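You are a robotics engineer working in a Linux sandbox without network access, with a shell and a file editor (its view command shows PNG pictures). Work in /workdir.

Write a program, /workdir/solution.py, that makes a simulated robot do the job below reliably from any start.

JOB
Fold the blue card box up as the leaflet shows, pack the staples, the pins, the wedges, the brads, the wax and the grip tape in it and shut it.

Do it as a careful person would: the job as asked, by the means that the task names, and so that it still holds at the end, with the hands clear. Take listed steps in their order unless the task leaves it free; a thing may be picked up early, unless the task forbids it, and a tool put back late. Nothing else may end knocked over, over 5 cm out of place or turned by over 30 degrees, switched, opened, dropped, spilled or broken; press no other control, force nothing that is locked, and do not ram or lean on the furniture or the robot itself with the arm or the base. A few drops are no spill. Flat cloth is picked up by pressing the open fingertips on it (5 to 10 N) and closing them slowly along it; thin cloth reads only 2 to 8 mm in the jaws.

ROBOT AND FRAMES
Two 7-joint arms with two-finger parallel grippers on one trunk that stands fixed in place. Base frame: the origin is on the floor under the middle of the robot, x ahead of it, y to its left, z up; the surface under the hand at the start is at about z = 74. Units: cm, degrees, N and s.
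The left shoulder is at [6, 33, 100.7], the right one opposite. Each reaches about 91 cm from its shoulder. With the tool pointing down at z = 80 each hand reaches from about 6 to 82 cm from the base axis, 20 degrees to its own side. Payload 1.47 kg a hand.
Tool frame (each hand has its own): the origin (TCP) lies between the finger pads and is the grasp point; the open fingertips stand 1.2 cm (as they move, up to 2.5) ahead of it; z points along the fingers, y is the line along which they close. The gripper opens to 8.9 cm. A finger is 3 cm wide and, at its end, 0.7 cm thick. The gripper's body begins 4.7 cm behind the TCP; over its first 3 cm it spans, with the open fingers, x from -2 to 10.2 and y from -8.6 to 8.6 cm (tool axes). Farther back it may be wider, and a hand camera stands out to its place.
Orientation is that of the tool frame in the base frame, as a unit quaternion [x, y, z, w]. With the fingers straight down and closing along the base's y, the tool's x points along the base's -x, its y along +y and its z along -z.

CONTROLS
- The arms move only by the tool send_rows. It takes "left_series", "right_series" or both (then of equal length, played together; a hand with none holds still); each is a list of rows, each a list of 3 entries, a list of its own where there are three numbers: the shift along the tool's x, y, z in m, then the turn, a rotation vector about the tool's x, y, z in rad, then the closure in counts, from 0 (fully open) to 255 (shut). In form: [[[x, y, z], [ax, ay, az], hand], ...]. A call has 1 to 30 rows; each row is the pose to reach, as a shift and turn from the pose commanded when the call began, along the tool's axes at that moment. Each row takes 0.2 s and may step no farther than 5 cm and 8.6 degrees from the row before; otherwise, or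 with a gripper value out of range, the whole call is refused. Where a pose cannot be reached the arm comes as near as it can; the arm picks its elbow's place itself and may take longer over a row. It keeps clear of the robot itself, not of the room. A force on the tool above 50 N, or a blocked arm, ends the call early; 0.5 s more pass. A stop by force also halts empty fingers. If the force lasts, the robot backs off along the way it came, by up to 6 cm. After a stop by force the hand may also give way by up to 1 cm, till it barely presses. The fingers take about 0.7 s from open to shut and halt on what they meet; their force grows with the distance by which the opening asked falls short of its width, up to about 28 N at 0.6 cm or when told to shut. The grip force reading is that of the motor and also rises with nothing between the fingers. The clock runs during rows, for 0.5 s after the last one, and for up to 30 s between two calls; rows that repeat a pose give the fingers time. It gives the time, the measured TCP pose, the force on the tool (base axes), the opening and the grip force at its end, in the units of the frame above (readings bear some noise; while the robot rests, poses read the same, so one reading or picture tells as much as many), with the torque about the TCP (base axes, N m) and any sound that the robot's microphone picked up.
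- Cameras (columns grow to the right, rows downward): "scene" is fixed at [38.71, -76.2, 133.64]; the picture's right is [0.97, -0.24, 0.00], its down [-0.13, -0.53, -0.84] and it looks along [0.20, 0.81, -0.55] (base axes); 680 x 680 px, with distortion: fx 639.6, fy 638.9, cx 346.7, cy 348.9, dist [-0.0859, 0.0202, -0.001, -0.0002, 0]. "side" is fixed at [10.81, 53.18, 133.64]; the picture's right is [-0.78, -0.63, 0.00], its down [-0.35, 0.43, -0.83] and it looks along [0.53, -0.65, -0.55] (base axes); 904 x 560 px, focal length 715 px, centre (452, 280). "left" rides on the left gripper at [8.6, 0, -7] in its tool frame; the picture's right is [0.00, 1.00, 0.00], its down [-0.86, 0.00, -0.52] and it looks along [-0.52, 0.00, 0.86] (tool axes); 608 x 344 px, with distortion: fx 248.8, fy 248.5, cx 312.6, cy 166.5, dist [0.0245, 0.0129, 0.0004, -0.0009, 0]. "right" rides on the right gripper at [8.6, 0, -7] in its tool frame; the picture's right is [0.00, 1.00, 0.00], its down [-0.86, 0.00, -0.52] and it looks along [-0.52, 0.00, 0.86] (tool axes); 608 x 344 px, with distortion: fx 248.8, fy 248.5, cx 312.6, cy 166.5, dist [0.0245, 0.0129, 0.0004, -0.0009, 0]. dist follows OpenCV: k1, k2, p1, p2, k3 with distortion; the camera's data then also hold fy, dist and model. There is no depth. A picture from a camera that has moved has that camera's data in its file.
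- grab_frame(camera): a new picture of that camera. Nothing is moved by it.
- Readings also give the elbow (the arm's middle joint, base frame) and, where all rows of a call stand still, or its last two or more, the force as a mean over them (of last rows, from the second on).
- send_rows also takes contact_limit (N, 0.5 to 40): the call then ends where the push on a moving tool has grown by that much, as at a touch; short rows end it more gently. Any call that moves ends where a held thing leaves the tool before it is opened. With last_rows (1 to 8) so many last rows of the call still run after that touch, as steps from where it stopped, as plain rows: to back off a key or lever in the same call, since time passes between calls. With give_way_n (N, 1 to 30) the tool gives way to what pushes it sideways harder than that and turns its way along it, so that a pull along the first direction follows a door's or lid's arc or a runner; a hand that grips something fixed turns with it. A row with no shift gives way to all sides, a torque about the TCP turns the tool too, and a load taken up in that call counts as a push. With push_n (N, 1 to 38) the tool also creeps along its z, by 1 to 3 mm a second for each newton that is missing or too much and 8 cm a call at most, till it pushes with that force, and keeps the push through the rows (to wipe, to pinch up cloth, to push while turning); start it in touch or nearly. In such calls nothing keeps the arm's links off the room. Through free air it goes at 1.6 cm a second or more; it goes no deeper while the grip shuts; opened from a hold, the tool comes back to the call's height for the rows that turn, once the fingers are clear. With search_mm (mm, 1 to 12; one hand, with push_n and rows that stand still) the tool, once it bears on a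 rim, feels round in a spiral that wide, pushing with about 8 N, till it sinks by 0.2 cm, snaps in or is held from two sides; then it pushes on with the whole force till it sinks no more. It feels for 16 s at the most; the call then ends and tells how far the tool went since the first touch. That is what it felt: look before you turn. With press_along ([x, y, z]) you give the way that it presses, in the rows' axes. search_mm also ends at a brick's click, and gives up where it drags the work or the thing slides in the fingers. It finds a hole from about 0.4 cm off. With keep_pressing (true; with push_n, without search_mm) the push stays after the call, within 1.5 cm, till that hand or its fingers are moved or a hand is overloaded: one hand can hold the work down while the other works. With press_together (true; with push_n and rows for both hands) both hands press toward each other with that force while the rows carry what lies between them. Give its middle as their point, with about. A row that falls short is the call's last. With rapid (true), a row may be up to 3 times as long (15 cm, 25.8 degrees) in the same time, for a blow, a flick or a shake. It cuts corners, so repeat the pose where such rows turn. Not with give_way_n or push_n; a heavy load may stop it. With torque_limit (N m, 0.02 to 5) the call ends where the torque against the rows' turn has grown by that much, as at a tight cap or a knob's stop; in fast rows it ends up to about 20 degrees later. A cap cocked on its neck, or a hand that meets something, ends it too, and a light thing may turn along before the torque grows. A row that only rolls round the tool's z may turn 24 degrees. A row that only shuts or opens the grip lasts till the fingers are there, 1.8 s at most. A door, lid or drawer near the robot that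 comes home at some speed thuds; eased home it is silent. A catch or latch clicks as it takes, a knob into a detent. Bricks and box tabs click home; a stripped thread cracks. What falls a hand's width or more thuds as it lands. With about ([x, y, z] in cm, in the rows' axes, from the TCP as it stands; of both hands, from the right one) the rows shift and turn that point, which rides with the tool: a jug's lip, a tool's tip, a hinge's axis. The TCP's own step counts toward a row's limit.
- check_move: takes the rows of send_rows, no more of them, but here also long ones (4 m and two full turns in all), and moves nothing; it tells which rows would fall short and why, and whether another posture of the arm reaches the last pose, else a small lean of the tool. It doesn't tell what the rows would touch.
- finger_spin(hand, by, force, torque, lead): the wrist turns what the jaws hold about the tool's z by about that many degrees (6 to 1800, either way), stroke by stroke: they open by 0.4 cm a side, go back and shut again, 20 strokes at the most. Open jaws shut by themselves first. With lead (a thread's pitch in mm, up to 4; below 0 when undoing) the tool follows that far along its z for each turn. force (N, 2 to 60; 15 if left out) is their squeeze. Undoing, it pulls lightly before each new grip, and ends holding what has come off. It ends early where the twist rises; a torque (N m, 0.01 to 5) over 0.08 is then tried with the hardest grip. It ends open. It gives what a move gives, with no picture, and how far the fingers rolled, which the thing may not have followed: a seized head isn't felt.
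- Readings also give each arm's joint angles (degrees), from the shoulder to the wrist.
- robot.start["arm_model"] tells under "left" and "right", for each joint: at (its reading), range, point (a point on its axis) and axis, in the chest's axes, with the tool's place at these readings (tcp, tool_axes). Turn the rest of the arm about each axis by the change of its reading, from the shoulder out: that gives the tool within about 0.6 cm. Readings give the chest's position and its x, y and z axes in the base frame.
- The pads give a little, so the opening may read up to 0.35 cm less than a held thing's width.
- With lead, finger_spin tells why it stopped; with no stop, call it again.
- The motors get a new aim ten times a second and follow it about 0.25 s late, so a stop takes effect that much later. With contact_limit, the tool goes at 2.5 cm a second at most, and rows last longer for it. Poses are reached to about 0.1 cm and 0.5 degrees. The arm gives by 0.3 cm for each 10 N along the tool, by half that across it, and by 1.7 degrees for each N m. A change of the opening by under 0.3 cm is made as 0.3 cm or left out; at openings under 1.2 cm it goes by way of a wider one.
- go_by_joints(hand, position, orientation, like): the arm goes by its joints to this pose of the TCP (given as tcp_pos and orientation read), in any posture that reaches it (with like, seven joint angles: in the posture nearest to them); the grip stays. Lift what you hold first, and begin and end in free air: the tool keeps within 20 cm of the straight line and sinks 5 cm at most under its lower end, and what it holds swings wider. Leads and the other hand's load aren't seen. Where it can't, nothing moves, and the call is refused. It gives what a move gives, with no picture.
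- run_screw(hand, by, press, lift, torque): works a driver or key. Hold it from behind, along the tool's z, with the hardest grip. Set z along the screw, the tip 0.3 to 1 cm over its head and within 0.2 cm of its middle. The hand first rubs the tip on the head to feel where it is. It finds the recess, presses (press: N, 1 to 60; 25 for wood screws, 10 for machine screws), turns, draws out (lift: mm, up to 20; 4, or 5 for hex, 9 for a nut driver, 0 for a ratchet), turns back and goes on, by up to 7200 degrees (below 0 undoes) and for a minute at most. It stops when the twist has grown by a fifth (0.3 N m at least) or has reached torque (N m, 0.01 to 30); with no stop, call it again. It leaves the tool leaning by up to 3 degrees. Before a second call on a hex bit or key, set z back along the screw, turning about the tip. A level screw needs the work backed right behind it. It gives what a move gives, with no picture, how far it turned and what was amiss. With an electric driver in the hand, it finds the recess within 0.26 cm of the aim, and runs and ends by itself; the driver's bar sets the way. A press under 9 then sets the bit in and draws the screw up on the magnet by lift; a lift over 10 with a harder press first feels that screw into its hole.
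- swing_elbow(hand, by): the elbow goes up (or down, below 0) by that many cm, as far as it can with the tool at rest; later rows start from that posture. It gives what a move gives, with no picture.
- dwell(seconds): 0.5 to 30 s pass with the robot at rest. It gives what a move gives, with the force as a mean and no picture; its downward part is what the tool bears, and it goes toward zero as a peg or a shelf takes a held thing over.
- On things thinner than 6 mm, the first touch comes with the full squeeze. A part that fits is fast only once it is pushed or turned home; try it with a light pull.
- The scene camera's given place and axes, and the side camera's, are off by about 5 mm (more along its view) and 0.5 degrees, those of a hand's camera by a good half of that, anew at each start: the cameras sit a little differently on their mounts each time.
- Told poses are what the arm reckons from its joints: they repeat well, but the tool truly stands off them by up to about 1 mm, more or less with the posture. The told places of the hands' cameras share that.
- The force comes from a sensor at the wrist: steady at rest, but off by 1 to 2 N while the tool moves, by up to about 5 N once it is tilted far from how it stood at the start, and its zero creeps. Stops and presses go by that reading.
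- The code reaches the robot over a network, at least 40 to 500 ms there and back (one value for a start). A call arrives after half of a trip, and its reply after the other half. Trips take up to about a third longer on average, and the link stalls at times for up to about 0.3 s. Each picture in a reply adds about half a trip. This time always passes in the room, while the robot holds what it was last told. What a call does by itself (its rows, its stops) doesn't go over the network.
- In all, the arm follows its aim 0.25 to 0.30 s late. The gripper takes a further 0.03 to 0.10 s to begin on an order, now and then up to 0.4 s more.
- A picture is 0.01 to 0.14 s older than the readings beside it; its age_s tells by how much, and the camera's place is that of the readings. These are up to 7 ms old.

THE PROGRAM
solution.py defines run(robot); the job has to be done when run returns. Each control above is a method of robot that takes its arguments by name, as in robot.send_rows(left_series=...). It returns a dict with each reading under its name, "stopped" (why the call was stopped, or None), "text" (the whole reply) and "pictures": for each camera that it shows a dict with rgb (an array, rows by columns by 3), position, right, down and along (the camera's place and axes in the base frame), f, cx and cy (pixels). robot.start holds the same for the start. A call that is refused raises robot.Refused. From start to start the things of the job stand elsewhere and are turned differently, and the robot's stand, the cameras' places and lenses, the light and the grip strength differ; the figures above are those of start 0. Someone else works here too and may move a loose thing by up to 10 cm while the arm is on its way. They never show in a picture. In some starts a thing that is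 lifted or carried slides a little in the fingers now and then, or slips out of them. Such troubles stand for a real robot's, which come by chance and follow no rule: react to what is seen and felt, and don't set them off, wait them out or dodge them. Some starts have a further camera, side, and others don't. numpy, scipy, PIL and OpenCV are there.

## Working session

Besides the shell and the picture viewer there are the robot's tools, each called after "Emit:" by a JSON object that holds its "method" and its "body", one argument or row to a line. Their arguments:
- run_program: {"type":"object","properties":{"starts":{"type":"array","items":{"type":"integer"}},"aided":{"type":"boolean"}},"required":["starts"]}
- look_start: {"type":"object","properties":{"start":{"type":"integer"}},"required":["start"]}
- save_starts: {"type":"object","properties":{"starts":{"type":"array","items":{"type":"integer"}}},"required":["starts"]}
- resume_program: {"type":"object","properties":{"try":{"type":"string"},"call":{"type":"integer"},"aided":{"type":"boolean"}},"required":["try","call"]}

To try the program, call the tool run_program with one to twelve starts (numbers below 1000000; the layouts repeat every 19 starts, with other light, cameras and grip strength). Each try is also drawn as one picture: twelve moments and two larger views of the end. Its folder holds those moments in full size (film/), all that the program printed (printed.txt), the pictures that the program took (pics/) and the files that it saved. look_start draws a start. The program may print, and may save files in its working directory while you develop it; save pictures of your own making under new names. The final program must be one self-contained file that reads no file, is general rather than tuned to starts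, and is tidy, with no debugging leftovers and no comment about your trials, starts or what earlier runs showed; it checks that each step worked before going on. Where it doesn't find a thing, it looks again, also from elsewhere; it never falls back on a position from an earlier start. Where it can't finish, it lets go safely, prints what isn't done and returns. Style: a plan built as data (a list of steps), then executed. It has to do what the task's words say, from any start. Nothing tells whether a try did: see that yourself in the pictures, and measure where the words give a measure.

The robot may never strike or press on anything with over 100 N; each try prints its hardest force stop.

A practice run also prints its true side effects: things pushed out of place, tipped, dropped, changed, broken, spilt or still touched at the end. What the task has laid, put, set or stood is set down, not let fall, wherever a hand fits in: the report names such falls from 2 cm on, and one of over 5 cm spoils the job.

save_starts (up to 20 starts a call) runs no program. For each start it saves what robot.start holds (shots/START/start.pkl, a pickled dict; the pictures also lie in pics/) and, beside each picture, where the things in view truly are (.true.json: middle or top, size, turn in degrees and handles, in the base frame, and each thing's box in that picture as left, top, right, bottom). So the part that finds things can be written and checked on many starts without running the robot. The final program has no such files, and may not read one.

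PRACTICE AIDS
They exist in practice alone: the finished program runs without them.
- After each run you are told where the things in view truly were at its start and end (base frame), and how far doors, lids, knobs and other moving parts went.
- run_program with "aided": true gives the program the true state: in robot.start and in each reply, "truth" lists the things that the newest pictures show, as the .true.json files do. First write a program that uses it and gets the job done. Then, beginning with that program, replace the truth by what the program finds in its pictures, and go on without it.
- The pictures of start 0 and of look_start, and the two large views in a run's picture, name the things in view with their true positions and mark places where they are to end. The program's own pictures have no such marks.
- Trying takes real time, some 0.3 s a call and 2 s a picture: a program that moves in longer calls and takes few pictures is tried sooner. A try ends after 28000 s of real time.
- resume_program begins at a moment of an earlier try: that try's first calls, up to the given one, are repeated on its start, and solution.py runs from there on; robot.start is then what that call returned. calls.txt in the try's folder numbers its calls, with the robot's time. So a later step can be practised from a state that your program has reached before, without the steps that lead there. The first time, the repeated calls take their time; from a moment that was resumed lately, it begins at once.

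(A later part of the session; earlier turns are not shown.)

```bash
cd /workdir; cat src/c_card.py src/d_things.py
```

```text
# ---------------------------------------------------------------------------- pictures

class View:
    """One picture.  `mount` corrects its camera's place (cm) and turn (degrees), in the camera's axes."""

    def __init__(self, picture, camera):
        self.camera, self.picture = camera, picture
        self.rgb = np.asarray(picture['rgb'], np.float32)
        red, _, blue = np.moveaxis(self.rgb, 2, 0)
        self.blueness = blue - red
        self.dark = self.rgb.max(2) < 62
        is_blue = self.blueness > 0.18 * (blue + red) + 6
        # Card may lie behind the black hands, and in the scene's picture behind the white arms.
        unknown = self.dark | (camera == 'scene') & (np.abs(self.blueness) < 0.1 * (blue + red))
        self.evidence = np.where(is_blue, 1, np.where(unknown, 0, -1)).astype(np.float32)
        self.remount(np.zeros(6))

    def remount(self, mount):
        axes = np.array([self.picture[name] for name in ('right', 'down', 'along')]).T
        self.eye = self.picture['position'] + axes @ mount[:3]
        self.axes = axes @ from_rotvec(np.radians(mount[3:]))

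    def project(self, points):
        """Pixels of points of the base frame; those behind the camera come to lie far outside."""
        x, y, z = np.moveaxis((points - self.eye) @ self.axes, -1, 0)
        x, y = x / np.maximum(z, 0.5), y / np.maximum(z, 0.5)
        k1, k2, p1, p2, _ = self.picture.get('dist', np.zeros(5))
        r2 = np.minimum(x * x + y * y, 2.5)
        gain = 1 + r2 * (k1 + r2 * k2) + 2 * np.clip(p1 * y + p2 * x, -0.01, 0.01)
        return np.stack([self.picture['cx'] + self.picture['f'] * (x * gain + p2 * r2),
                         self.picture['cy'] + self.picture.get('fy', self.picture['f']) * (y * gain + p1 * r2)], -1)

    def cover(self, outlines):
        mask = np.zeros(self.dark.shape, np.uint8)
        for outline in outlines:
            cv2.fillPoly(mask, [np.round(outline * 8).astype(np.int32)], 1, shift=3)
        return mask


def sample(image, pixels, outside=0.0):
    """The picture's values at these pixels, interpolated."""
    return map_coordinates(image, [pixels[..., 1], pixels[..., 0]], np.float32, order=1, cval=outside)


# ---------------------------------------------------------------------------- the card

def both_sides(*corners):
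    return [*corners, *((u, -v) for u, v in reversed(corners))]


# The flat blank: each panel's parent, a point and the axis of its crease, and its outline.
PANELS = {
    'floor': (None, (0, 0), Y, both_sides((-6.9, 8.65), (6.9, 8.65))),
    'front wall': ('floor', (-6.9, 0), Y, both_sides((-11.7, 8.6), (-6.9, 8.6))),
    'wall top': ('front wall', (-11.7, 0), Y, both_sides((-12.33, 8.3), (-11.7, 8.3))),
    'inner wall': ('wall top', (-12.33, 0), Y, both_sides(
        (-16.8, 2.9), (-17.15, 2.9), (-17.15, 6.4), (-16.8, 6.4), (-16.8, 8.05), (-12.33, 8.05))),
    'back wall': ('floor', (6.9, 0), -Y, both_sides((6.9, 8.6), (11.7, 8.6))),
    'lid': ('back wall', (11.7, 0), -Y, both_sides((11.7, 8.15), (24.45, 8.15))),
    'tuck': ('lid', (24.45, 0), -Y, both_sides((24.45, 7.6), (28.3, 6.5))),
}
for _side, _name in NAME.items():
    for _part, _parent, _crease, _axis, _outline in (
            ('side', 'floor', (0, 8.65), X * _side, [(-6.6, 8.65), (-6.6, 13.35), (6.6, 13.35), (6.6, 8.65)]),
            ('front ear', f'{_name} side', (-6.6, 0), Y,
             [(-6.6, 8.9), (-12.45, 8.9), (-12.45, 12.1), (-10.5, 13.15), (-6.6, 13.15)]),
            ('back ear', f'{_name} side', (6.6, 0), -Y,
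             [(6.6, 8.9), (12.05, 8.9), (12.05, 12.1), (10.1, 13.15), (6.6, 13.15)]),
            ('wing', 'lid', (0, 8.15), X * _side,
             [(12.4, 8.15), (12.8, 9.5), (14.3, 10.95), (16.7, 12.1), (22.2, 12.1), (23.7, 8.15)])):
        PANELS[f'{_name} {_part}'] = (_parent, np.multiply(_crease, (1, _side)), _axis, np.multiply(_outline, (1, _side)))
CREASES = list(PANELS)[1:]


def along_outline(corners, step=0.6):
    """Points along an outline, each followed by one a little farther on."""
    corners, points = np.array(corners, float), []
    for start, end in zip(corners, np.roll(corners, -1, 0)):
        for t in np.linspace(0, 1, math.ceil(np.linalg.norm(end - start) / step), endpoint=False):
            points += [start + t * (end - start), start + t * (end - start) + 0.1 * unit(end - start)]
    return np.pad(points, ((0, 0), (0, 1)))


RIMS = {name: along_outline(panel[3]) for name, panel in PANELS.items()}


def panel_frames(state):
    """The turn and shift that take each panel from the flat blank to the base frame."""
    frames = {'floor': (rot(Z, state['yaw']), np.array([state['x'], state['y'], TABLE + 0.15]))}
    for name in CREASES:
        parent, crease, axis, _ = PANELS[name]
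        (turn, shift), fold, pivot = frames[parent], rot(axis, state[name]), np.array([*crease, 0.0])
        frames[name] = (turn @ fold, shift + turn @ (pivot - fold @ pivot))
    return frames


def outlines(frames, view):
    """The pixels of the panels' rims, on the faces that the camera sees."""
    faces = [RIMS[name] @ turn.T + shift + turn[:, 2] * math.copysign(0.15, (view.eye - shift) @ turn[:, 2])
             for name, (turn, shift) in frames.items()]
    return np.split(view.project(np.vstack(faces)), np.cumsum([len(face) for face in faces[:-1]]))


def find_edges(frames, view, reach):
    """Pairs points of the model's silhouette with the blue's edge, at most `reach` pixels across.

    Returns their numbers, their outward directions, the edge's pixels and how many were sought.
    """
    rims = outlines(frames, view)
    mask, pixels = view.cover(rims), np.vstack(rims)
    at, normal = pixels[::2], unit((pixels[1::2] - pixels[::2]) @ [[0, 1], [-1, 0]] + 1e-9)
    normal *= np.where(sample(mask, at + 3 * normal) > 0.5, -1, 1)[:, None]
    inner, close, outer = (sample(mask, at + k * normal, 0.5) for k in (-3, 1.7, 6))
    hidden = (sample(view.evidence, at - 4 * normal) == 0) | (sample(view.evidence, at + 5 * normal) == 0)
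    numbers = np.flatnonzero((inner > 0.9) & (close < 0.4) & (outer < 0.1) & ~hidden)
    at, normal, steps = at[numbers], normal[numbers], np.arange(-reach, reach + 0.1, 0.25)

    def line(image, shift):
        return sample(image, at[:, None] + (steps + shift)[:, None] * normal[:, None])

    drop = line(view.blueness, -1.2) - line(view.blueness, 1.2)
    drop *= (line(view.evidence, -2.5) > 0.5) & (line(view.evidence, 5) < -0.5)
    best = np.argmax(drop * (1 - 0.3 * (steps / reach) ** 2), 1)
    found = (drop[np.arange(len(best)), best] > 15) & (np.abs(steps[best]) < reach)
    return 2 * numbers[found], normal[found], (at + steps[best][:, None] * normal)[found], len(numbers)


class Card:
    """Where the box is and how far each crease is folded, as the pictures show it."""

    def __init__(self):
        self.state = {'x': 45.0, 'y': 0.0, 'yaw': 0.0, **dict.fromkeys(CREASES, 0.0)}
        self.mounts = {camera: np.zeros(6) for camera in (*NAME.values(), 'scene')}
        self.locked = ()

    def search(self, views, span, swing):
        """Tries places all round the present one, and keeps the one that lies most on blue."""
        frames = panel_frames({**self.state, 'x': 0, 'y': 0, 'yaw': 0})
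        points = np.vstack([(0.75 * RIMS[name] + 0.25 * RIMS[name].mean(0))[::14] @ turn.T + shift
                            for name, (turn, shift) in frames.items()])
        steps = np.arange(-span, span + 0.1, 1.2)
        places = np.array([[self.state['x'] + x, self.state['y'] + y, 0] for x in steps for y in steps])
        yaws = self.state['yaw'] + np.arange(-swing, swing + 0.1, 5)
        scores = np.array([sum(sample(view.evidence, view.project(places[:, None] + points @ rot(Z, yaw).T)).sum(1)
                               for view in views) for yaw in yaws])
        i, j = np.unravel_index(scores.argmax(), scores.shape)
        self.state.update(x=places[j, 0], y=places[j, 1], yaw=yaws[i])

    def agreement(self, views, changes):
        frames = panel_frames({**self.state, **changes})
        return sum(cv2.sumElems(view.evidence * view.cover(outlines(frames, view)))[0] for view in views)

    def scan(self, views, likely):
        """Gives creases the angles whose silhouette agrees best, starting from the `likely` and the present ones."""
        guesses = [dict(likely), {crease: self.state[crease] for crease in likely}]
        for guess in guesses:
            for crease, start in list(guess.items()):
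                guess[crease] = max(range(0, 121, 6), key=lambda angle: (
                    self.agreement(views, {**guess, crease: angle}) - 2 * abs(angle - start)))
        self.state.update(max(guesses, key=lambda guess: (
            self.agreement(views, guess) - 2 * sum(abs(guess[crease] - likely[crease]) for crease in likely))))

    def lock(self, creases):
        self.locked += creases
        self.state.update(dict.fromkeys(creases, 90))

    def loose(self):
        """The creases that have been folded and may still swing."""
        return [name for name in CREASES if self.state[name] > 3 and name not in self.locked]

    def fit(self, views, loose=(), calibrate=False):
        """Fits the place, the `loose` creases and maybe the cameras' mounts to the blue's edges.

        Returns the share of the silhouette that then lies on such an edge.
        """
        names = ['x', 'y', 'yaw', *loose]
        start = np.array([*(self.state[name] for name in names), *np.concatenate(list(self.mounts.values()))])
        slack = np.array([3, 3, 10] + [12] * len(loose) + [0.2, 0.2, 0.5, 0.2, 0.2, 0.2] * 2 + [0.5] * 6)
        free = len(start) if calibrate else len(names)

        def apply(values):
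            self.state.update(zip(names, values))
            self.mounts = dict(zip(self.mounts, values[len(names):].reshape(-1, 6)))
            for view in views:
                view.remount(self.mounts[view.camera])
            return panel_frames(self.state)

        def misses(values):
            frames = apply(values)
            return np.concatenate([((np.vstack(outlines(frames, view))[numbers] - edge) * normal).sum(1)
                                   for view, (numbers, normal, edge, _) in zip(views, pairs)])

        values = start.copy()
        for reach in (16, 12, 8, 6, 4, 3):
            frames = apply(values)
            pairs = [find_edges(frames, view, reach) for view in views]
            miss = misses(values)
            slope = np.array([(misses(values + 0.01 * d) - miss) / 0.01 for d in np.eye(len(start))[:free]]).T
            change, hold = np.zeros(free), 4 / slack[:free] ** 2
            for _ in range(8):
                weighted = slope.T / (1 + ((miss + slope @ change) / (reach / 4)) ** 2) ** 2
                change = -np.linalg.solve(weighted @ slope + np.diag(hold), weighted @ miss + hold * (values - start)[:free])
            values[:free] += change
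        return np.sum(np.abs(misses(values)) < 1.8) / max(40, sum(pair[3] for pair in pairs))


# ---------------------------------------------------------------------------- the six things

HEIGHT = 1.8
DISC = np.array([cos_sin(angle) for angle in range(0, 360, 15)])
BORDER = DISC / np.abs(DISC / (2.1, 1.4)).max(1, keepdims=True)

# Each thing shows as a `patch` of some `size`.  Along its `ring` it has a `tint`: how much redder and
# bluer than the table it is there.  The fingers grip it by its `width` and set it down at its `slot`.
Thing = namedtuple('Thing', 'patch size ring tint width slot')
THINGS = {
    'staples': Thing('white', (4.0, 2.25), BORDER, (0.55, 0.15), 3.2, (3.0, 5.1)),
    'pins': Thing('white', (4.8, 3.35), BORDER, (-0.15, 0.24), 3.2, (3.0, -5.1)),
    'wedges': Thing('white', (3.85, 2.15), BORDER, (0.0, -0.48), 3.2, (-2.4, 5.1)),
    'brads': Thing('white', (4.15, 2.5), BORDER, (-0.42, 0.03), 3.2, (-2.4, -5.1)),
    'wax': Thing('orange', (3.1, 3.1), DISC * 1.1, (0.24, -0.3), 4.0, (3.0, 0.0)),
    'grip tape': Thing('black', (4.2, 4.1), DISC * 1.7, (-0.1, 0.22), 4.0, (-2.4, 0.0)),
}
Sighting = namedtuple('Sighting', 'doubt at yaw')


def tints(view):
    """How much redder, bluer and brighter than the table's wood each pixel is, as logarithms."""
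    red, green, blue = np.moveaxis(np.log(cv2.GaussianBlur(view.rgb, (0, 0), 0.7) + 10), 2, 0)
    wood = (np.abs(red - green - 0.22) < 0.16) & (np.abs(green - blue - 0.33) < 0.2) & ~view.dark
    return [value - np.median(value[wood] if wood.any() else value) for value in (red - green, blue - green, green)]


def on_level(view, pixels, height):
    """The points at this height over the table that the pixels show."""
    lens = view.picture
    matrix = np.array([[lens['f'], 0, lens['cx']], [0, lens['f'], lens['cy']], [0, 0, 1]])
    flat = cv2.undistortPoints(np.asarray(pixels, float).reshape(-1, 1, 2), matrix, lens.get('dist'))[:, 0]
    rays = np.pad(flat, ((0, 0), (0, 1)), constant_values=1) @ view.axes.T
    return view.eye + rays * (TABLE + height - view.eye[2]) / np.minimum(rays[:, 2:], -0.05)


def patches(view, mask, height):
    """The middle, size and direction of each whole patch of a mask, taken to lie at this height."""
    mask = cv2.morphologyEx(mask.astype(np.uint8), cv2.MORPH_CLOSE, np.ones((3, 3), np.uint8))
    mask = cv2.morphologyEx(mask, cv2.MORPH_OPEN, np.ones((3, 3), np.uint8))
    for contour in cv2.findContours(mask, cv2.RETR_LIST, cv2.CHAIN_APPROX_SIMPLE)[0]:
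        whole = np.all((contour > 1) & (contour < np.array(mask.shape[::-1]) - 2))
        if whole and cv2.contourArea(contour, oriented=True) < -40:
            middle, size, yaw = cv2.minAreaRect(on_level(view, contour, height)[:, :2].astype(np.float32))
            yield middle, np.sort(size)[::-1], yaw + 90 * (size[0] < size[1])


def clutter(view):
    """Where a hand's picture shows something other than the bare table or the hand's own fingers."""
    red, blue, bright = tints(view)
    fingers = cv2.dilate(np.uint8(view.dark & (np.arange(len(red)) > 185)[:, None]), np.ones((9, 9), np.uint8))
    mask = np.uint8((np.hypot(red, blue) > 0.13) | (bright < -0.6)) & (1 - fingers)
    return cv2.morphologyEx(mask, cv2.MORPH_CLOSE, np.ones((7, 7), np.uint8))


def sightings(view, level=0.0):
    """The places where a picture may show each thing, if that stands `level` cm over the table."""
    red, blue, bright = tints(view)
    grey = (np.abs(blue - 0.27) < 0.18) & (np.abs(red + 0.16) < 0.21)
    masks = {'white': grey & (bright > 0),
             'orange': (red - blue > 0.14) & (red > -0.02) & (blue < -0.07) & (bright > -0.4),
             'black': (bright < -0.5) & (blue > 0) & (red > -0.33)}

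    def doubt(thing, top, size, yaw):
        def along(image, ring):
            return sample(image, view.project(top + np.pad(ring, ((0, 0), (0, 1))) @ rot(Z, yaw).T))

        doubts = [*(size - thing.size) / 0.9,
                  *(np.median([along(red, thing.ring), along(blue, thing.ring)], 1) - thing.tint) / 0.4,
                  2.5 * along(grey & (bright > -0.7), 4 * DISC).mean()]
        if thing.patch == 'orange':  # A tin has no hole.
            doubts.append(3 * min(0, along(bright, 0.3 * DISC).mean() - along(bright, thing.ring).mean()))
        if thing.patch == 'black':  # A roll's side draws its patch out, and its core is as brown as the table.
            slant = np.linalg.norm((top - view.eye)[:2]) / (view.eye - top)[2]
            doubts[0] -= np.clip(doubts[0], 0, 2 * slant)
            doubts.append(6 * max(0, np.median(along(blue, 0.8 * DISC))))
        return np.linalg.norm(doubts)

    found = {name: [] for name in THINGS}
    for patch, mask in masks.items():
        for middle, size, yaw in patches(view, mask, level + HEIGHT * (0.6 if patch == 'black' else 1)):
            top = np.array([*middle, TABLE + level + HEIGHT])
            least, name = min((doubt(thing, top, size, yaw), name) for name, thing in THINGS.items() if thing.patch == patch)
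            if least < 1.4:
                found[name].append(Sighting(least, top, yaw))
    return found
```

```bash
cd /workdir; cat src/e_job.py src/f_fold.py
```

```text
# ---------------------------------------------------------------------------- looking and holding

def watching(side, out=14, u=3, w=17):
    """Where a hand waits, with its camera on the box."""
    return Key([u, out * side, w], lean(OUT[side], dv=12 * side))


def raised(key, w):
    return key._replace(at=[*key.at[:2], w])


def on_front_wall(side, w, width, tilt=0):
    """Fingers astride the front wall; `tilt` tips the box up about that wall's foot."""
    c, s = cos_sin(tilt)
    return Key([-7.05 + 0.45 * c - w * s, 3.5 * side, 0.45 * s + w * c], lean(OUT[side], du=-tilt), width)


def on_lid_edge(side, width, angle=90):
    """Fingers astride the top of the lid, which stands at this angle to the table."""
    swing = rot(Y, 90 - angle)
    return Key([6.9, 0, 0.15] + swing @ [0, 4.8 * side, 16.25], swing @ lean(OUT[side], dv=30 * side), width)


class Job:
    """What the steps share: the arms, what has been seen and what is being held."""

    def __init__(self, robot):
        self.robot, self.arms, self.card = robot, Arms(robot), Card()
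        self.things = {name: [] for name in THINGS}  # Sightings, the likeliest first.
        self.packed = []
        self.surroundings = {}  # For a thing, a close view of it and the clutter in that.
        self.blocked = {name: [] for name in THINGS}  # Grasps at which the fingers did not get down.
        self.lid_hand = None  # The hand that holds the lid upright.
        self.way_back = []  # The keys that set a carried thing down again.
        self.first_yaw = 0  # How the blank lay.

    def view(self, camera):
        view = View(self.robot.grab_frame(camera=camera)['pictures'][camera], camera)
        view.remount(self.card.mounts[camera])
        return view

    def views(self, sides=NAME):
        return [self.view(camera) for camera in (*(NAME[side] for side in sides), 'scene')]

    def settle(self):
        """Lays the arms' frame on the box as last seen, and tells how far that moved it."""
        state, arms = self.card.state, self.arms
        corner = arms.origin + arms.axes @ (10 * X)
        before, arms.origin, arms.axes = arms.origin, np.array([state['x'], state['y'], TABLE]), rot(Z, state['yaw'])
        return max(np.linalg.norm(arms.origin - before), np.linalg.norm(arms.origin + arms.axes @ (10 * X) - corner))

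    def look(self, likely):
        """Stands the free hands back and measures the box; the creases in `likely` may have any angle."""
        card, free = self.card, [side for side in NAME if side != self.lid_hand]
        for attempt in range(4):
            back = 3 * (attempt // 2)
            posts = {side: watching(side, 14 + back, -4 if self.lid_hand else 3, 17 + 2 * back) for side in free}
            self.arms.travel({side: [post._replace(turn=self.arms.key(side).turn), post] for side, post in posts.items()}, rest=2)
            for side, post in posts.items():
                if self.arms.wound(side):
                    aloft = post._replace(at=self.arms.local(np.array([42, 26 * side, TABLE + 38])))
                    self.arms.travel({side: aloft})
                    self.robot.swing_elbow(hand=NAME[side], by=30)
                    self.arms.unwind(side, aloft)
                    self.arms.travel({side: post}, rest=2)
            views, before = self.views(free), dict(card.state)
            for span in (0, 13):
                card.state = {**before, **likely}
                if span:
                    card.search(views, span, 40)
                card.fit(views, [name for name in card.loose() if name not in likely])
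                card.state.update({crease: before[crease] for crease in likely})
                card.scan(views, likely)
                if card.fit(views, card.loose()) > 0.55:
                    if self.lid_hand or self.settle() < 2.5:
                        return views
                    break
            else:
                card.state = before
        raise Failed('the box cannot be made out')

    def check(self, folds):
        """Makes sure that creases were last seen between the least and most angles that `folds` gives."""
        for crease, (_, least, most) in folds.items():
            if not least <= self.card.state[crease] <= most:
                raise Failed(f'the {crease} is at {self.card.state[crease]:.0f} degrees')

    def glance(self, sides=NAME):
        """Makes sure from where the hands are that the box is still where they are going."""
        before = dict(self.card.state)
        views = self.views(sides)
        clear = self.card.fit(views) > 0.22
        moved = max(abs(self.card.state[name] - before[name]) / limit for name, limit in (('x', 0.5), ('y', 0.5), ('yaw', 2)))
        self.card.state = before
        if moved > 1 or not clear:
            raise Failed('the box has been moved')
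        return views

    def approach(self, keys):
        """Brings the hands over the box one by one, and down to keys just short of it."""
        for side, key in keys.items():
            self.arms.unwind(side, raised(key, 14))
        if self.arms.move(keys, step=2, rest=3, contact_limit=8):
            raise Failed('something is in the way')
        self.glance()

    def hold_down(self, side, force):
        """Presses the box on the table, and returns a function that lets the frame follow that hand."""
        arms = self.arms
        if not arms.press(side, force, 3.2):
            raise Failed('the box is not under the hand')
        offset = arms.origin - arms.pose(side)[0]

        def follow():
            arms.origin = np.array([*(arms.pose(side)[0] + offset)[:2], TABLE])
        return follow

    def peel(self, side, way, edge, angle, follow):
        """Lifts a flat flap by friction: a fingertip pushes that way against its edge and swings up with it.

        `edge` gives the finger's key for an angle and a distance from the crease.
        """
        arms, free = self.arms, self.arms.force(side)
        if not arms.press(side, 4, 1.15):
            # The table ends here, so the finger keeps level with it by itself.
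            arms.shift(side, 0.38 * Z, rest=2)
        if not arms.press(side, 16, 2.6, way):
            raise Failed('the edge of the card is not felt')
        follow()
        crease = edge(0, 0)
        radius = (crease.at - arms.key(side, crease.finger).at) @ way
        arms.move({side: [edge(turned, radius + turned / 300) for turned in range(5, angle + 1, 5)]}, rest=2)
        if np.linalg.norm(arms.force(side) - free) < 4:
            raise Failed('the card has slipped off the finger')

    def push(self, side, keys):
        """Bends card along these keys, which should not take much force."""
        if self.arms.move({side: keys}, step=0.5, rest=3, contact_limit=18):
            raise Failed('the card does not give')

    def pinch(self, side, key, thickness):
        """Closes the fingers on card of this thickness."""
        self.arms.move({side: key}, step=1.5)
        if abs(self.arms.grip(side, 0) - thickness) > 0.25 + 0.1 * thickness:
            raise Failed('the fingers have not closed on the card')

    def lift_off(self, *sides):
        """Opens what is shut on card and takes the hands straight up."""
        for side in filter(self.arms.pinching, sides):
            self.arms.grip(side, 4, rest=3)
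        keys = {side: self.arms.key(side) for side in sides}
        self.arms.move({side: [raised(key, key.at[2] + 2), raised(key, max(12, key.at[2] + 2))]
                        for side, key in keys.items()}, step=2)

    def set_back(self, side):
        """Sets down what a hand carries, where it came from."""
        arms = self.arms
        if side in arms.load:
            width, (*way, down) = arms.load[side], self.way_back
            arms.move({side: [raised(arms.key(side), way[0].at[2]), *way]}, step=2)
            arms.move({side: down}, step=0.4, rest=1, contact_limit=5)
            arms.load = {}
            arms.grip(side, width + 0.6)

    def lower_lid(self, side):
        """Let go of upright, the lid would spring back and shove the light tray away."""
        if side == self.lid_hand:
            self.lid_hand = None
            self.card.state.update({'back wall': 43, 'lid': 0})
            if self.arms.pinching(side) and np.linalg.norm(self.arms.key(side).at - on_lid_edge(side, 0).at) < 1:
                self.arms.move({side: [on_lid_edge(side, 0, angle) for angle in range(85, 54, -5)]})

    def draw_out(self, side):
        """Opens a hand that is shut on card, and draws it out of the work along its fingers."""
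        arms = self.arms
        if arms.pinching(side):
            arms.grip(side, 4, rest=3)
        key = arms.key(side)
        if key.at[2] < 11 or abs(key.at[1]) < 13 and key.at[2] < 18.5:
            key = key._replace(at=key.at - 7 * key.turn[:, 2])
            arms.move({side: [key, raised(key, max(key.at[2], 19))]}, step=1.5)

    def let_go(self):
        """Frees both hands as far as that can be done; the one that keeps the box in place goes last."""
        arms = self.arms
        first, last = sorted(NAME, key=lambda side: (arms.pinching(side), side == self.lid_hand and arms.tip(-side)[2] > 3,
                                                     -arms.tip(side)[2]))
        for side in (first, last, first):
            for action in (self.set_back, self.lower_lid, self.draw_out):
                try:
                    action(side)
                except (Failed, self.robot.Refused) as trouble:
                    print(f'Trouble in letting go: {trouble}')

    def note_things(self, views):
        """Keeps what the hands' pictures show of the things that are not yet packed."""
        seen = [(view, sightings(view)) for view in views if view.camera != 'scene']
        for name in THINGS:
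            places = [(place.doubt + np.linalg.norm(place.at - view.eye) / 100, place) for view, found in seen
                      for place in found[name] if np.linalg.norm(place.at - self.arms.origin) < 50]
            if places:
                self.things[name] = [place for _, place in sorted(places, key=lambda pair: pair[0])]

    def room(self, points):
        """How far these points on the table are from the nearest of the things."""
        places = [self.arms.local(found[0].at)[:2] for found in self.things.values() if found]
        return min((np.linalg.norm(place - point) - 2.5 for place in places for point in points), default=99)


# ---------------------------------------------------------------------------- folding

def find_blank(job):
    """Finds the flat blank and the things, and learns from it how the cameras sit on their mounts."""
    arms, card = job.arms, job.card
    sets = [[View(picture, camera) for camera, picture in job.robot.start['pictures'].items() if camera in card.mounts]]
    for side in sorted(NAME, key=lambda side: side * arms.tip(side)[1]):
        arms.unwind(side, Key([-3, 24 * side, 28], FAR))
    for u, v in ((1, 0), (-8, 10), (6, -10)):
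        arms.travel({side: Key([u, v + 14 * side, 30], lean(FAR, du=-31)) for side in NAME}, rest=2)
        sets.append(job.views())
        card.search(sets[-1], 20, 60)
        if card.fit(sets[-1]) > 0.25:
            break
    else:
        raise Failed('the blank is not to be seen')
    job.settle()
    for keys in ({side: Key([0, 15 * side, 19], lean(FAR, du=-25)) for side in NAME}, {side: watching(side) for side in NAME}):
        arms.travel(keys, rest=2)
        sets.append(job.views())
    card.search(sets[-1], 13, 40)
    card.fit(sets[-1])
    now, still = dict(card.state), []
    for views in sets:
        if card.fit(views) > 0.25 and math.hypot(card.state['x'] - now['x'], card.state['y'] - now['y']) < 1.5:
            still += views
        card.state = dict(now)
    if min(card.fit(still, calibrate=True) for _ in range(2)) < 0.5:
        raise Failed('the blank cannot be made out')
    job.settle()
    job.first_yaw = card.state['yaw']
    job.note_things(still)


def fold_side(job, s):
    """One hand holds the floor down; the other peels the side up by its edge, then bends it far over."""
    arms, upright, slanted = job.arms, lean(FAR, dv=6 * s), lean(FAR, dv=30 * s)
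    u = max(np.arange(-4, 4.1, 0.5), key=lambda u: min(1, job.room([(u - 1.5, 15 * s), (u + 1.5, 15 * s), (u, 16 * s)])) - 0.01 * abs(u))
    flat = job.card.state[f'{NAME[s]} side'] < 10

    def finger(v, w, turn=slanted):
        return Key([u, v * s, w], turn, 5, -s)

    def edge(angle, radius):
        c, si = cos_sin(angle)
        return finger(8.65 + radius * c, 0.05 + radius * si, upright)

    def face(angle):
        c, si = cos_sin(angle)
        return finger(8.65 + 3.5 * c + 0.15 * si, 0.2 + 3.5 * si - 0.15 * c)

    job.approach({s: finger(13.9, 0.8, upright if flat else slanted), -s: Key([u, s, 1.5], lean(FAR, dv=-35 * s))})
    free = arms.force(s)
    follow = job.hold_down(-s, 28)
    if flat:
        job.peel(s, -s * Y, edge, 45, follow)
        arms.move({s: [edge(40, 5), edge(25, 5.5)]}, step=0.6, rest=1)
        follow()
    job.push(s, [finger(14, 0.45), finger(12.6, 0.7), finger(11.3, 1.6), *map(face, range(50, 136, 5))])
    # The ears now come down on the flat card; pushed much harder, they would be bent backward.
    for angle in range(138, 154, 3):
        arms.move({s: face(angle)}, rest=3)
        if np.linalg.norm(arms.force(s) - free) > 8:
            break
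    job.robot.dwell(seconds=15)
    arms.move({s: [*map(face, (120, 100, 80, 60)), finger(13, 4), finger(13, 8)]})
    job.lift_off(s, -s)


def fold_ear(job, s, end):
    """Pushes the ear at the front (-1) or back (1) end round and pinches it against its side."""
    arms = job.arms
    gap = 3.05 if end < 0 else 2.35

    def fingers(u, inner, outer, w=1.1):
        return Key([end * u, inner * s, w], FAR, outer - inner, s)

    if end < 0:
        job.approach({s: fingers(12.4, 11.5, 13, 2.3), -s: Key([9.3, -3 * s, 1.3], FAR, 6)})
        job.hold_down(-s, 14)
    else:
        job.approach({s: fingers(12.4, 11.5, 13, 2.3), -s: on_front_wall(-s, 6.5, 4)})
        job.pinch(-s, on_front_wall(-s, 1.5, 4), 0.95)
    arms.move({s: [fingers(12.4, 9.9, 11.5, 2.2), fingers(11.9, 7.5, 11, 2.1), fingers(10.3, 5.9, 10.5), fingers(8.1, 4.8, 10.5),
                   fingers(6.5, 4.7, 10.3), fingers(5, 4.7, 9.2), fingers(2.2, 4.9, 8.9)]}, step=0.6, rest=1)
    arms.move({s: fingers(2.2, 8.85 - gap, 8.85)}, step=0.5, rest=8)
    arms.move({s: [fingers(3, 4.5, 10), fingers(4.5, 2, 10), fingers(4.5, 2, 10, 3)]}, step=0.7)
    job.lift_off(s)
    arms.travel({s: raised(fingers(4.5, 12, 14), 14)})
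    job.lift_off(-s)


def across(side, u, w, slant, width, finger, out=0):
    """The near (-1) or the far (1) finger of a hand that closes along u and leans toward the robot."""
    return Key([u, out * side, w], lean(OUT[-side], du=-slant), width, -finger * side)


def floor_holder(side):
    return Key([5, 0.5 * side, 1.7], lean(FAR, du=12, dv=20 * side))


def wall_folder(job):
    return job.arms.share_out(lambda side: across(side, -15, 7, 45, 4, 1), floor_holder)


def fold_front_wall(job):
    """Curls the inner wall up by its edge, which lets a finger under it to push the wall up."""
    arms, s = job.arms, wall_folder(job)

    def edge(angle, radius):
        c, si = cos_sin(angle)
        return across(s, -11.75 - radius * c, 0.05 + radius * si, 6, 7, -1)

    def under(u, w):
        return across(s, u, w, 35, 5, -1)

    def face(angle, radius=3.6):
        c, si = cos_sin(angle)
        return under(-6.9 - radius * c - 0.15 * si, 0.15 + radius * si - 0.15 * c)

    flat = sum(job.card.state[crease] for crease in ('front wall', 'wall top', 'inner wall')) < 10
    job.approach({s: raised(edge(0, 5.7), 0.8) if flat else under(-17.8, 0.8), -s: floor_holder(-s)})
    follow = job.hold_down(-s, 28)
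    if flat:
        job.peel(s, X, edge, 75, follow)
        arms.move({s: [edge(62, 5.2), edge(45, 5.6), edge(28, 6.2)]}, step=0.6, rest=1)
        follow()
    job.push(s, [under(-17.8, 0.5), under(-12.3, 0.5), under(-11.5, 0.9), face(25, 4.2), face(40, 3.8), *map(face, range(55, 96, 10))])
    arms.move({s: [face(70), face(45), under(-12, 2.5), under(-15, 4), under(-16, 10)]})
    job.lift_off(s, -s)


def fold_inner_wall(job):
    """Rolls the inner wall over the ears and holds it upright while the other hand presses its tabs home."""
    arms, s = job.arms, wall_folder(job)

    def finger(u, w, slant=45, width=5.4):
        return across(s, u, w, slant, width, 1, 4.6)

    def rolled(angle):
        """The far finger is on the inner wall at this angle to the table, and the near one backs the front wall."""
        (c, si), slant = cos_sin(angle), np.interp(angle, (-85, -55, 0, 45), (0, 18, 25, 45))
        return finger(-6.3 + 3.4 * c, 5.1 + 3.4 * si, slant, (0.9 + 3.4 * c) / cos_sin(slant)[0])

    def presser(u, v, w):
        return Key([u, -v * s, w], lean(OUT[-s], dv=-35 * s), 0, 0, 1.5)

    job.approach({s: finger(-15, 6.3), -s: floor_holder(-s)})
    follow = job.hold_down(-s, 20)
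    job.push(s, [finger(-11, 6.3), finger(-8, 6.8), finger(-5.8, 7.3)])
    for angles in ((45, 30, 15, 0), (-15, -30, -45), (-60, -75, -85)):
        follow()
        arms.move({s: [*map(rolled, angles)]}, step=0.4, rest=2)
    arms.move({s: across(s, -6.6, 1.7, 0, 1.2, 0, 4.6)}, rest=2)
    arms.grip(s, 0)
    job.lift_off(-s)
    arms.travel({-s: [presser(2, 8, 11), presser(-6.45, 8, 9), presser(-6.45, 7.2, 6)]}, rest=3)
    arms.sounds = ''
    if not arms.press(-s, 26, 2.5):
        raise Failed('the front wall is not under the fingers')
    arms.press(s, 28, 1.3)
    arms.press(-s, 10, 0.8)
    if 'click' not in arms.sounds:
        arms.grip(s, 1.3)
        arms.move({s: raised(arms.key(s), 2.3)}, rest=2)
        arms.grip(s, 0)
        arms.press(s, 36, 1.9)
    arms.move({-s: presser(-6.45, 7.2, 6), s: raised(arms.key(s), arms.tip(s)[2])}, step=0.5, rest=1)
    arms.grip(s, 4)
    arms.travel({-s: presser(-4, 14, 14)})
    job.lift_off(s)


def press_wall_top(job, s):
    """Presses on the double front wall over each of its tabs."""
    arms = job.arms
    for v in (4.6, -4.6):
        arms.move({s: [raised(arms.key(s), 6.5), Key([-7.5, v, 6.5], FAR), Key([-7.5, v, 5.6], FAR)]}, step=1.5, rest=3)
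        if not arms.press(s, 25, 2.2):
            raise Failed('the front wall is not under the fingers')
    job.lift_off(s)


def seat_tabs(job):
    """Presses the tabs all the way into their slots; they rise a little whenever the wall is pinched."""
    s = max(NAME, key=lambda side: job.arms.ease(side, Key([-7.5, 0, 5], FAR)))
    job.approach({s: Key([-7.5, 4.6, 6.5], FAR)})
    press_wall_top(job, s)


def behind_lid(angle, up, v, behind, tilt=0):
    """A point behind the straight back wall and lid at this angle to the table, `up` cm from their crease."""
    (c, s), (ct, st) = cos_sin(angle), cos_sin(tilt)
    return np.array([-7.05 + 13.95 * ct - 0.15 * st + (up + 4.8) * c + behind * s, v,
                     13.95 * st + 0.15 * ct + (up + 4.8) * s - behind * c])


def turn_box(job, sides, angle):
    """Turns the box on the spot, with the hands that hold it."""
    keys = {side: job.arms.key(side) for side in sides}
    turns = [rot(Z, part) for part in np.linspace(0, angle, 16)]
    job.arms.move({side: [key._replace(at=turn @ key.at, turn=turn @ key.turn) for turn in turns]
                   for side, key in keys.items()}, step=3, rest=2)
    job.card.state['yaw'] += angle
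    job.settle()


def raise_lid(job, s):
    """The other hand tips the box up by its front, so that hand s gets under the lid and swings it up."""
    arms, state = job.arms, job.card.state
    rest, tilt = state['back wall'], 18 if state['back wall'] < 18 else 0
    v = s * (6.2 + 3.95 * max(0, cos_sin(state[f'{NAME[s]} wing'])[0]))

    def finger(angle, behind, slant, width, tilt=0, v=v):
        return Key(behind_lid(angle, 6.5, v, behind, tilt), lean(OUT[s], dv=slant * s), width, s, -1.5)

    job.approach({-s: on_front_wall(-s, 6.5, 4)})
    job.pinch(-s, on_front_wall(-s, 1.5, 4), 0.95)
    start = finger(rest + tilt, 3.3, 40, 7, tilt)
    arms.travel({-s: [on_front_wall(-s, 1.5, 0, t) for t in np.linspace(0, tilt, 7)],
                 s: [watching(s, 17), start._replace(at=[start.at[0], 17 * s, 14])]})
    arms.move({s: [start._replace(at=start.at + [0, 4.5 * s, 0]), start]}, rest=1)
    shares = np.linspace(0, 1, 12)
    arms.move({-s: [on_front_wall(-s, 1.5, 0, tilt * (1 - t)) for t in shares],
               s: [finger(50 * t + (rest + tilt) * (1 - t), 2.5 - 1.3 * t, 40 + 10 * t, 7, tilt * (1 - t)) for t in shares]}, step=3, rest=1)
    arms.move({s: [finger(50 + 47 * t, 1.2 - 1.05 * t, 50, 7 - 2.2 * t) for t in shares]}, rest=8)
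    arms.move({s: [Key([7, v - 0.65 * s, 14.5], lean(OUT[s], dv=40 * s), 4.8, s, -1.5),
                   Key([7, 7.5 * s, 17], lean(OUT[s], dv=30 * s), 4.8, s, -1.5),
                   Key([7, 4.8 * s, 16.4], lean(OUT[s], dv=30 * s), 4.8, s)]}, rest=1)
    arms.move({s: on_lid_edge(s, 0)._replace(finger=s)}, step=0.3, rest=6)
    job.pinch(s, on_lid_edge(s, 0), 0.4)
    job.lid_hand = s
    if abs(state['yaw']) > 12:
        # Both arms can work on the lid only while it roughly faces the robot.
        turn_box(job, NAME, math.copysign(5, state['yaw']) - state['yaw'])
    job.lift_off(-s)


def leave_lid(job, s):
    job.arms.grip(s, 4, rest=3)
    job.arms.move({s: [on_lid_edge(s, 4)._replace(at=at) for at in ([6.9, 9 * s, 23.5], [6.9, 15 * s, 22])]}, step=2)


def hold_lid(job, s):
    """Sees to it that hand s is the one that holds the lid upright."""
    if job.lid_hand is None:
        raise_lid(job, s)
    elif job.lid_hand != s:
        job.arms.travel({s: [on_lid_edge(s, 4)._replace(at=at) for at in ([6.9, 15 * s, 22], [6.9, 9 * s, 23.5])]})
        job.pinch(s, on_lid_edge(s, 4), 0.4)
        job.lid_hand = s
        leave_lid(job, -s)


def fold_back_wall(job):
    raise_lid(job, job.arms.share_out(lambda side: Key([18, 10 * side, 2], lean(OUT[side], dv=40 * side)),
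                                      lambda side: on_front_wall(side, 1.5, 0, 18), RIGHT))


def fold_wing(job, s):
    """Sweeps a wing in and pinches it against the lid, which the other hand holds."""
    arms = job.arms
    hold_lid(job, -s)
    turn = lean(OUT[s], dv=60 * s)

    def finger(u, v, width, w=12.45):
        return Key([u, v * s, w], turn, width, -s, -1.5)

    def swept(angle):
        c, si = cos_sin(angle)
        radius, behind = np.interp(angle, (80, 110), (3, 3.5)), 0.7 * abs(c) - 0.45
        return finger(6.9 - radius * si + behind * c, 8.15 + radius * c + behind * si, 0)

    arms.unwind(s, finger(0, 18, 0, 18))
    arms.travel({s: [finger(4, 16, 0, 17.5), finger(10, 15, 0), finger(10, 11.15, 0)]})
    arms.move({s: [*map(swept, range(0, 136, 9))]}, step=0.5, rest=2)
    arms.move({s: [*map(swept, (110, 90, 70)), finger(4, 11.5, 0), finger(4.1, 11.5, 3.6)]}, rest=3)
    arms.move({s: [finger(4.1, 7.5, 3.6), finger(4.2, 6.5, 3.1), finger(4.4, 4.3, 2.7), finger(5.55, 4.3, 1.5)]}, step=0.4, rest=8)
    arms.move({s: [finger(3.5, 4.3, 4), finger(1.5, 5.5, 6.5)]}, step=0.6, rest=1)
    arms.move({s: finger(1.5, 14, 6.5, 16.5)}, step=2)


def fold_tuck(job):
    """Takes the tuck in the fingers and turns it over while the lid sinks back."""
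    arms = job.arms

    def on_tuck(angle, fold, width=0, out=1.5, finger=0, side=None):
        swing, side = rot(Y, 90 - angle - fold), side or s
        return Key(behind_lid(angle, 12.75, 0, 0) + swing @ [0, 3.5 * side, out], swing @ lean(OUT[side], dv=30 * side), width, finger)

    s = arms.share_out(lambda side: on_tuck(36, 105, side=side), lambda side: on_front_wall(side, 1.5, 0), job.lid_hand)
    hold_lid(job, s)
    arms.travel({-s: [on_front_wall(-s, 16, 4)._replace(at=[-6.6, -10 * s, 16]), on_front_wall(-s, 7, 4)]})
    job.pinch(-s, on_front_wall(-s, 1.5, 4), 0.95)
    arms.move({s: [on_lid_edge(s, 1.8)._replace(finger=s), on_tuck(90, 0, 1.8, finger=s)]}, step=0.5, rest=1)
    arms.move({s: on_tuck(90, 0)}, step=0.4, rest=4)
    job.pinch(s, on_tuck(90, 0), 0.4)
    arms.move({s: [on_tuck(90 - 54 * t, 105 * t) for t in np.linspace(0, 1, 16)]}, rest=2)
    arms.move({s: [on_tuck(36 + 10 * t, 105 - 45 * t) for t in np.linspace(0, 1, 6)]}, rest=1)
    arms.grip(s, 4, rest=3)
    job.lid_hand = None
    away = on_tuck(46, 60, 4, 7)
    arms.move({s: [away, away._replace(at=[12, 17 * s, 22])]}, step=1.5)
    job.lift_off(-s)


def turn_back(job):
    """Turns the box back to how it lay, so that its lid hangs over none of the things."""
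    angle = job.first_yaw - job.card.state['yaw']
    if abs(angle) > 5:
        s = max(NAME, key=lambda side: job.arms.ease(side, on_front_wall(side, 1.5, 0)))
        job.approach({s: on_front_wall(s, 6.5, 4)})
        job.pinch(s, on_front_wall(s, 1.5, 4), 0.95)
        turn_box(job, [s], angle)
        job.lift_off(s)
```

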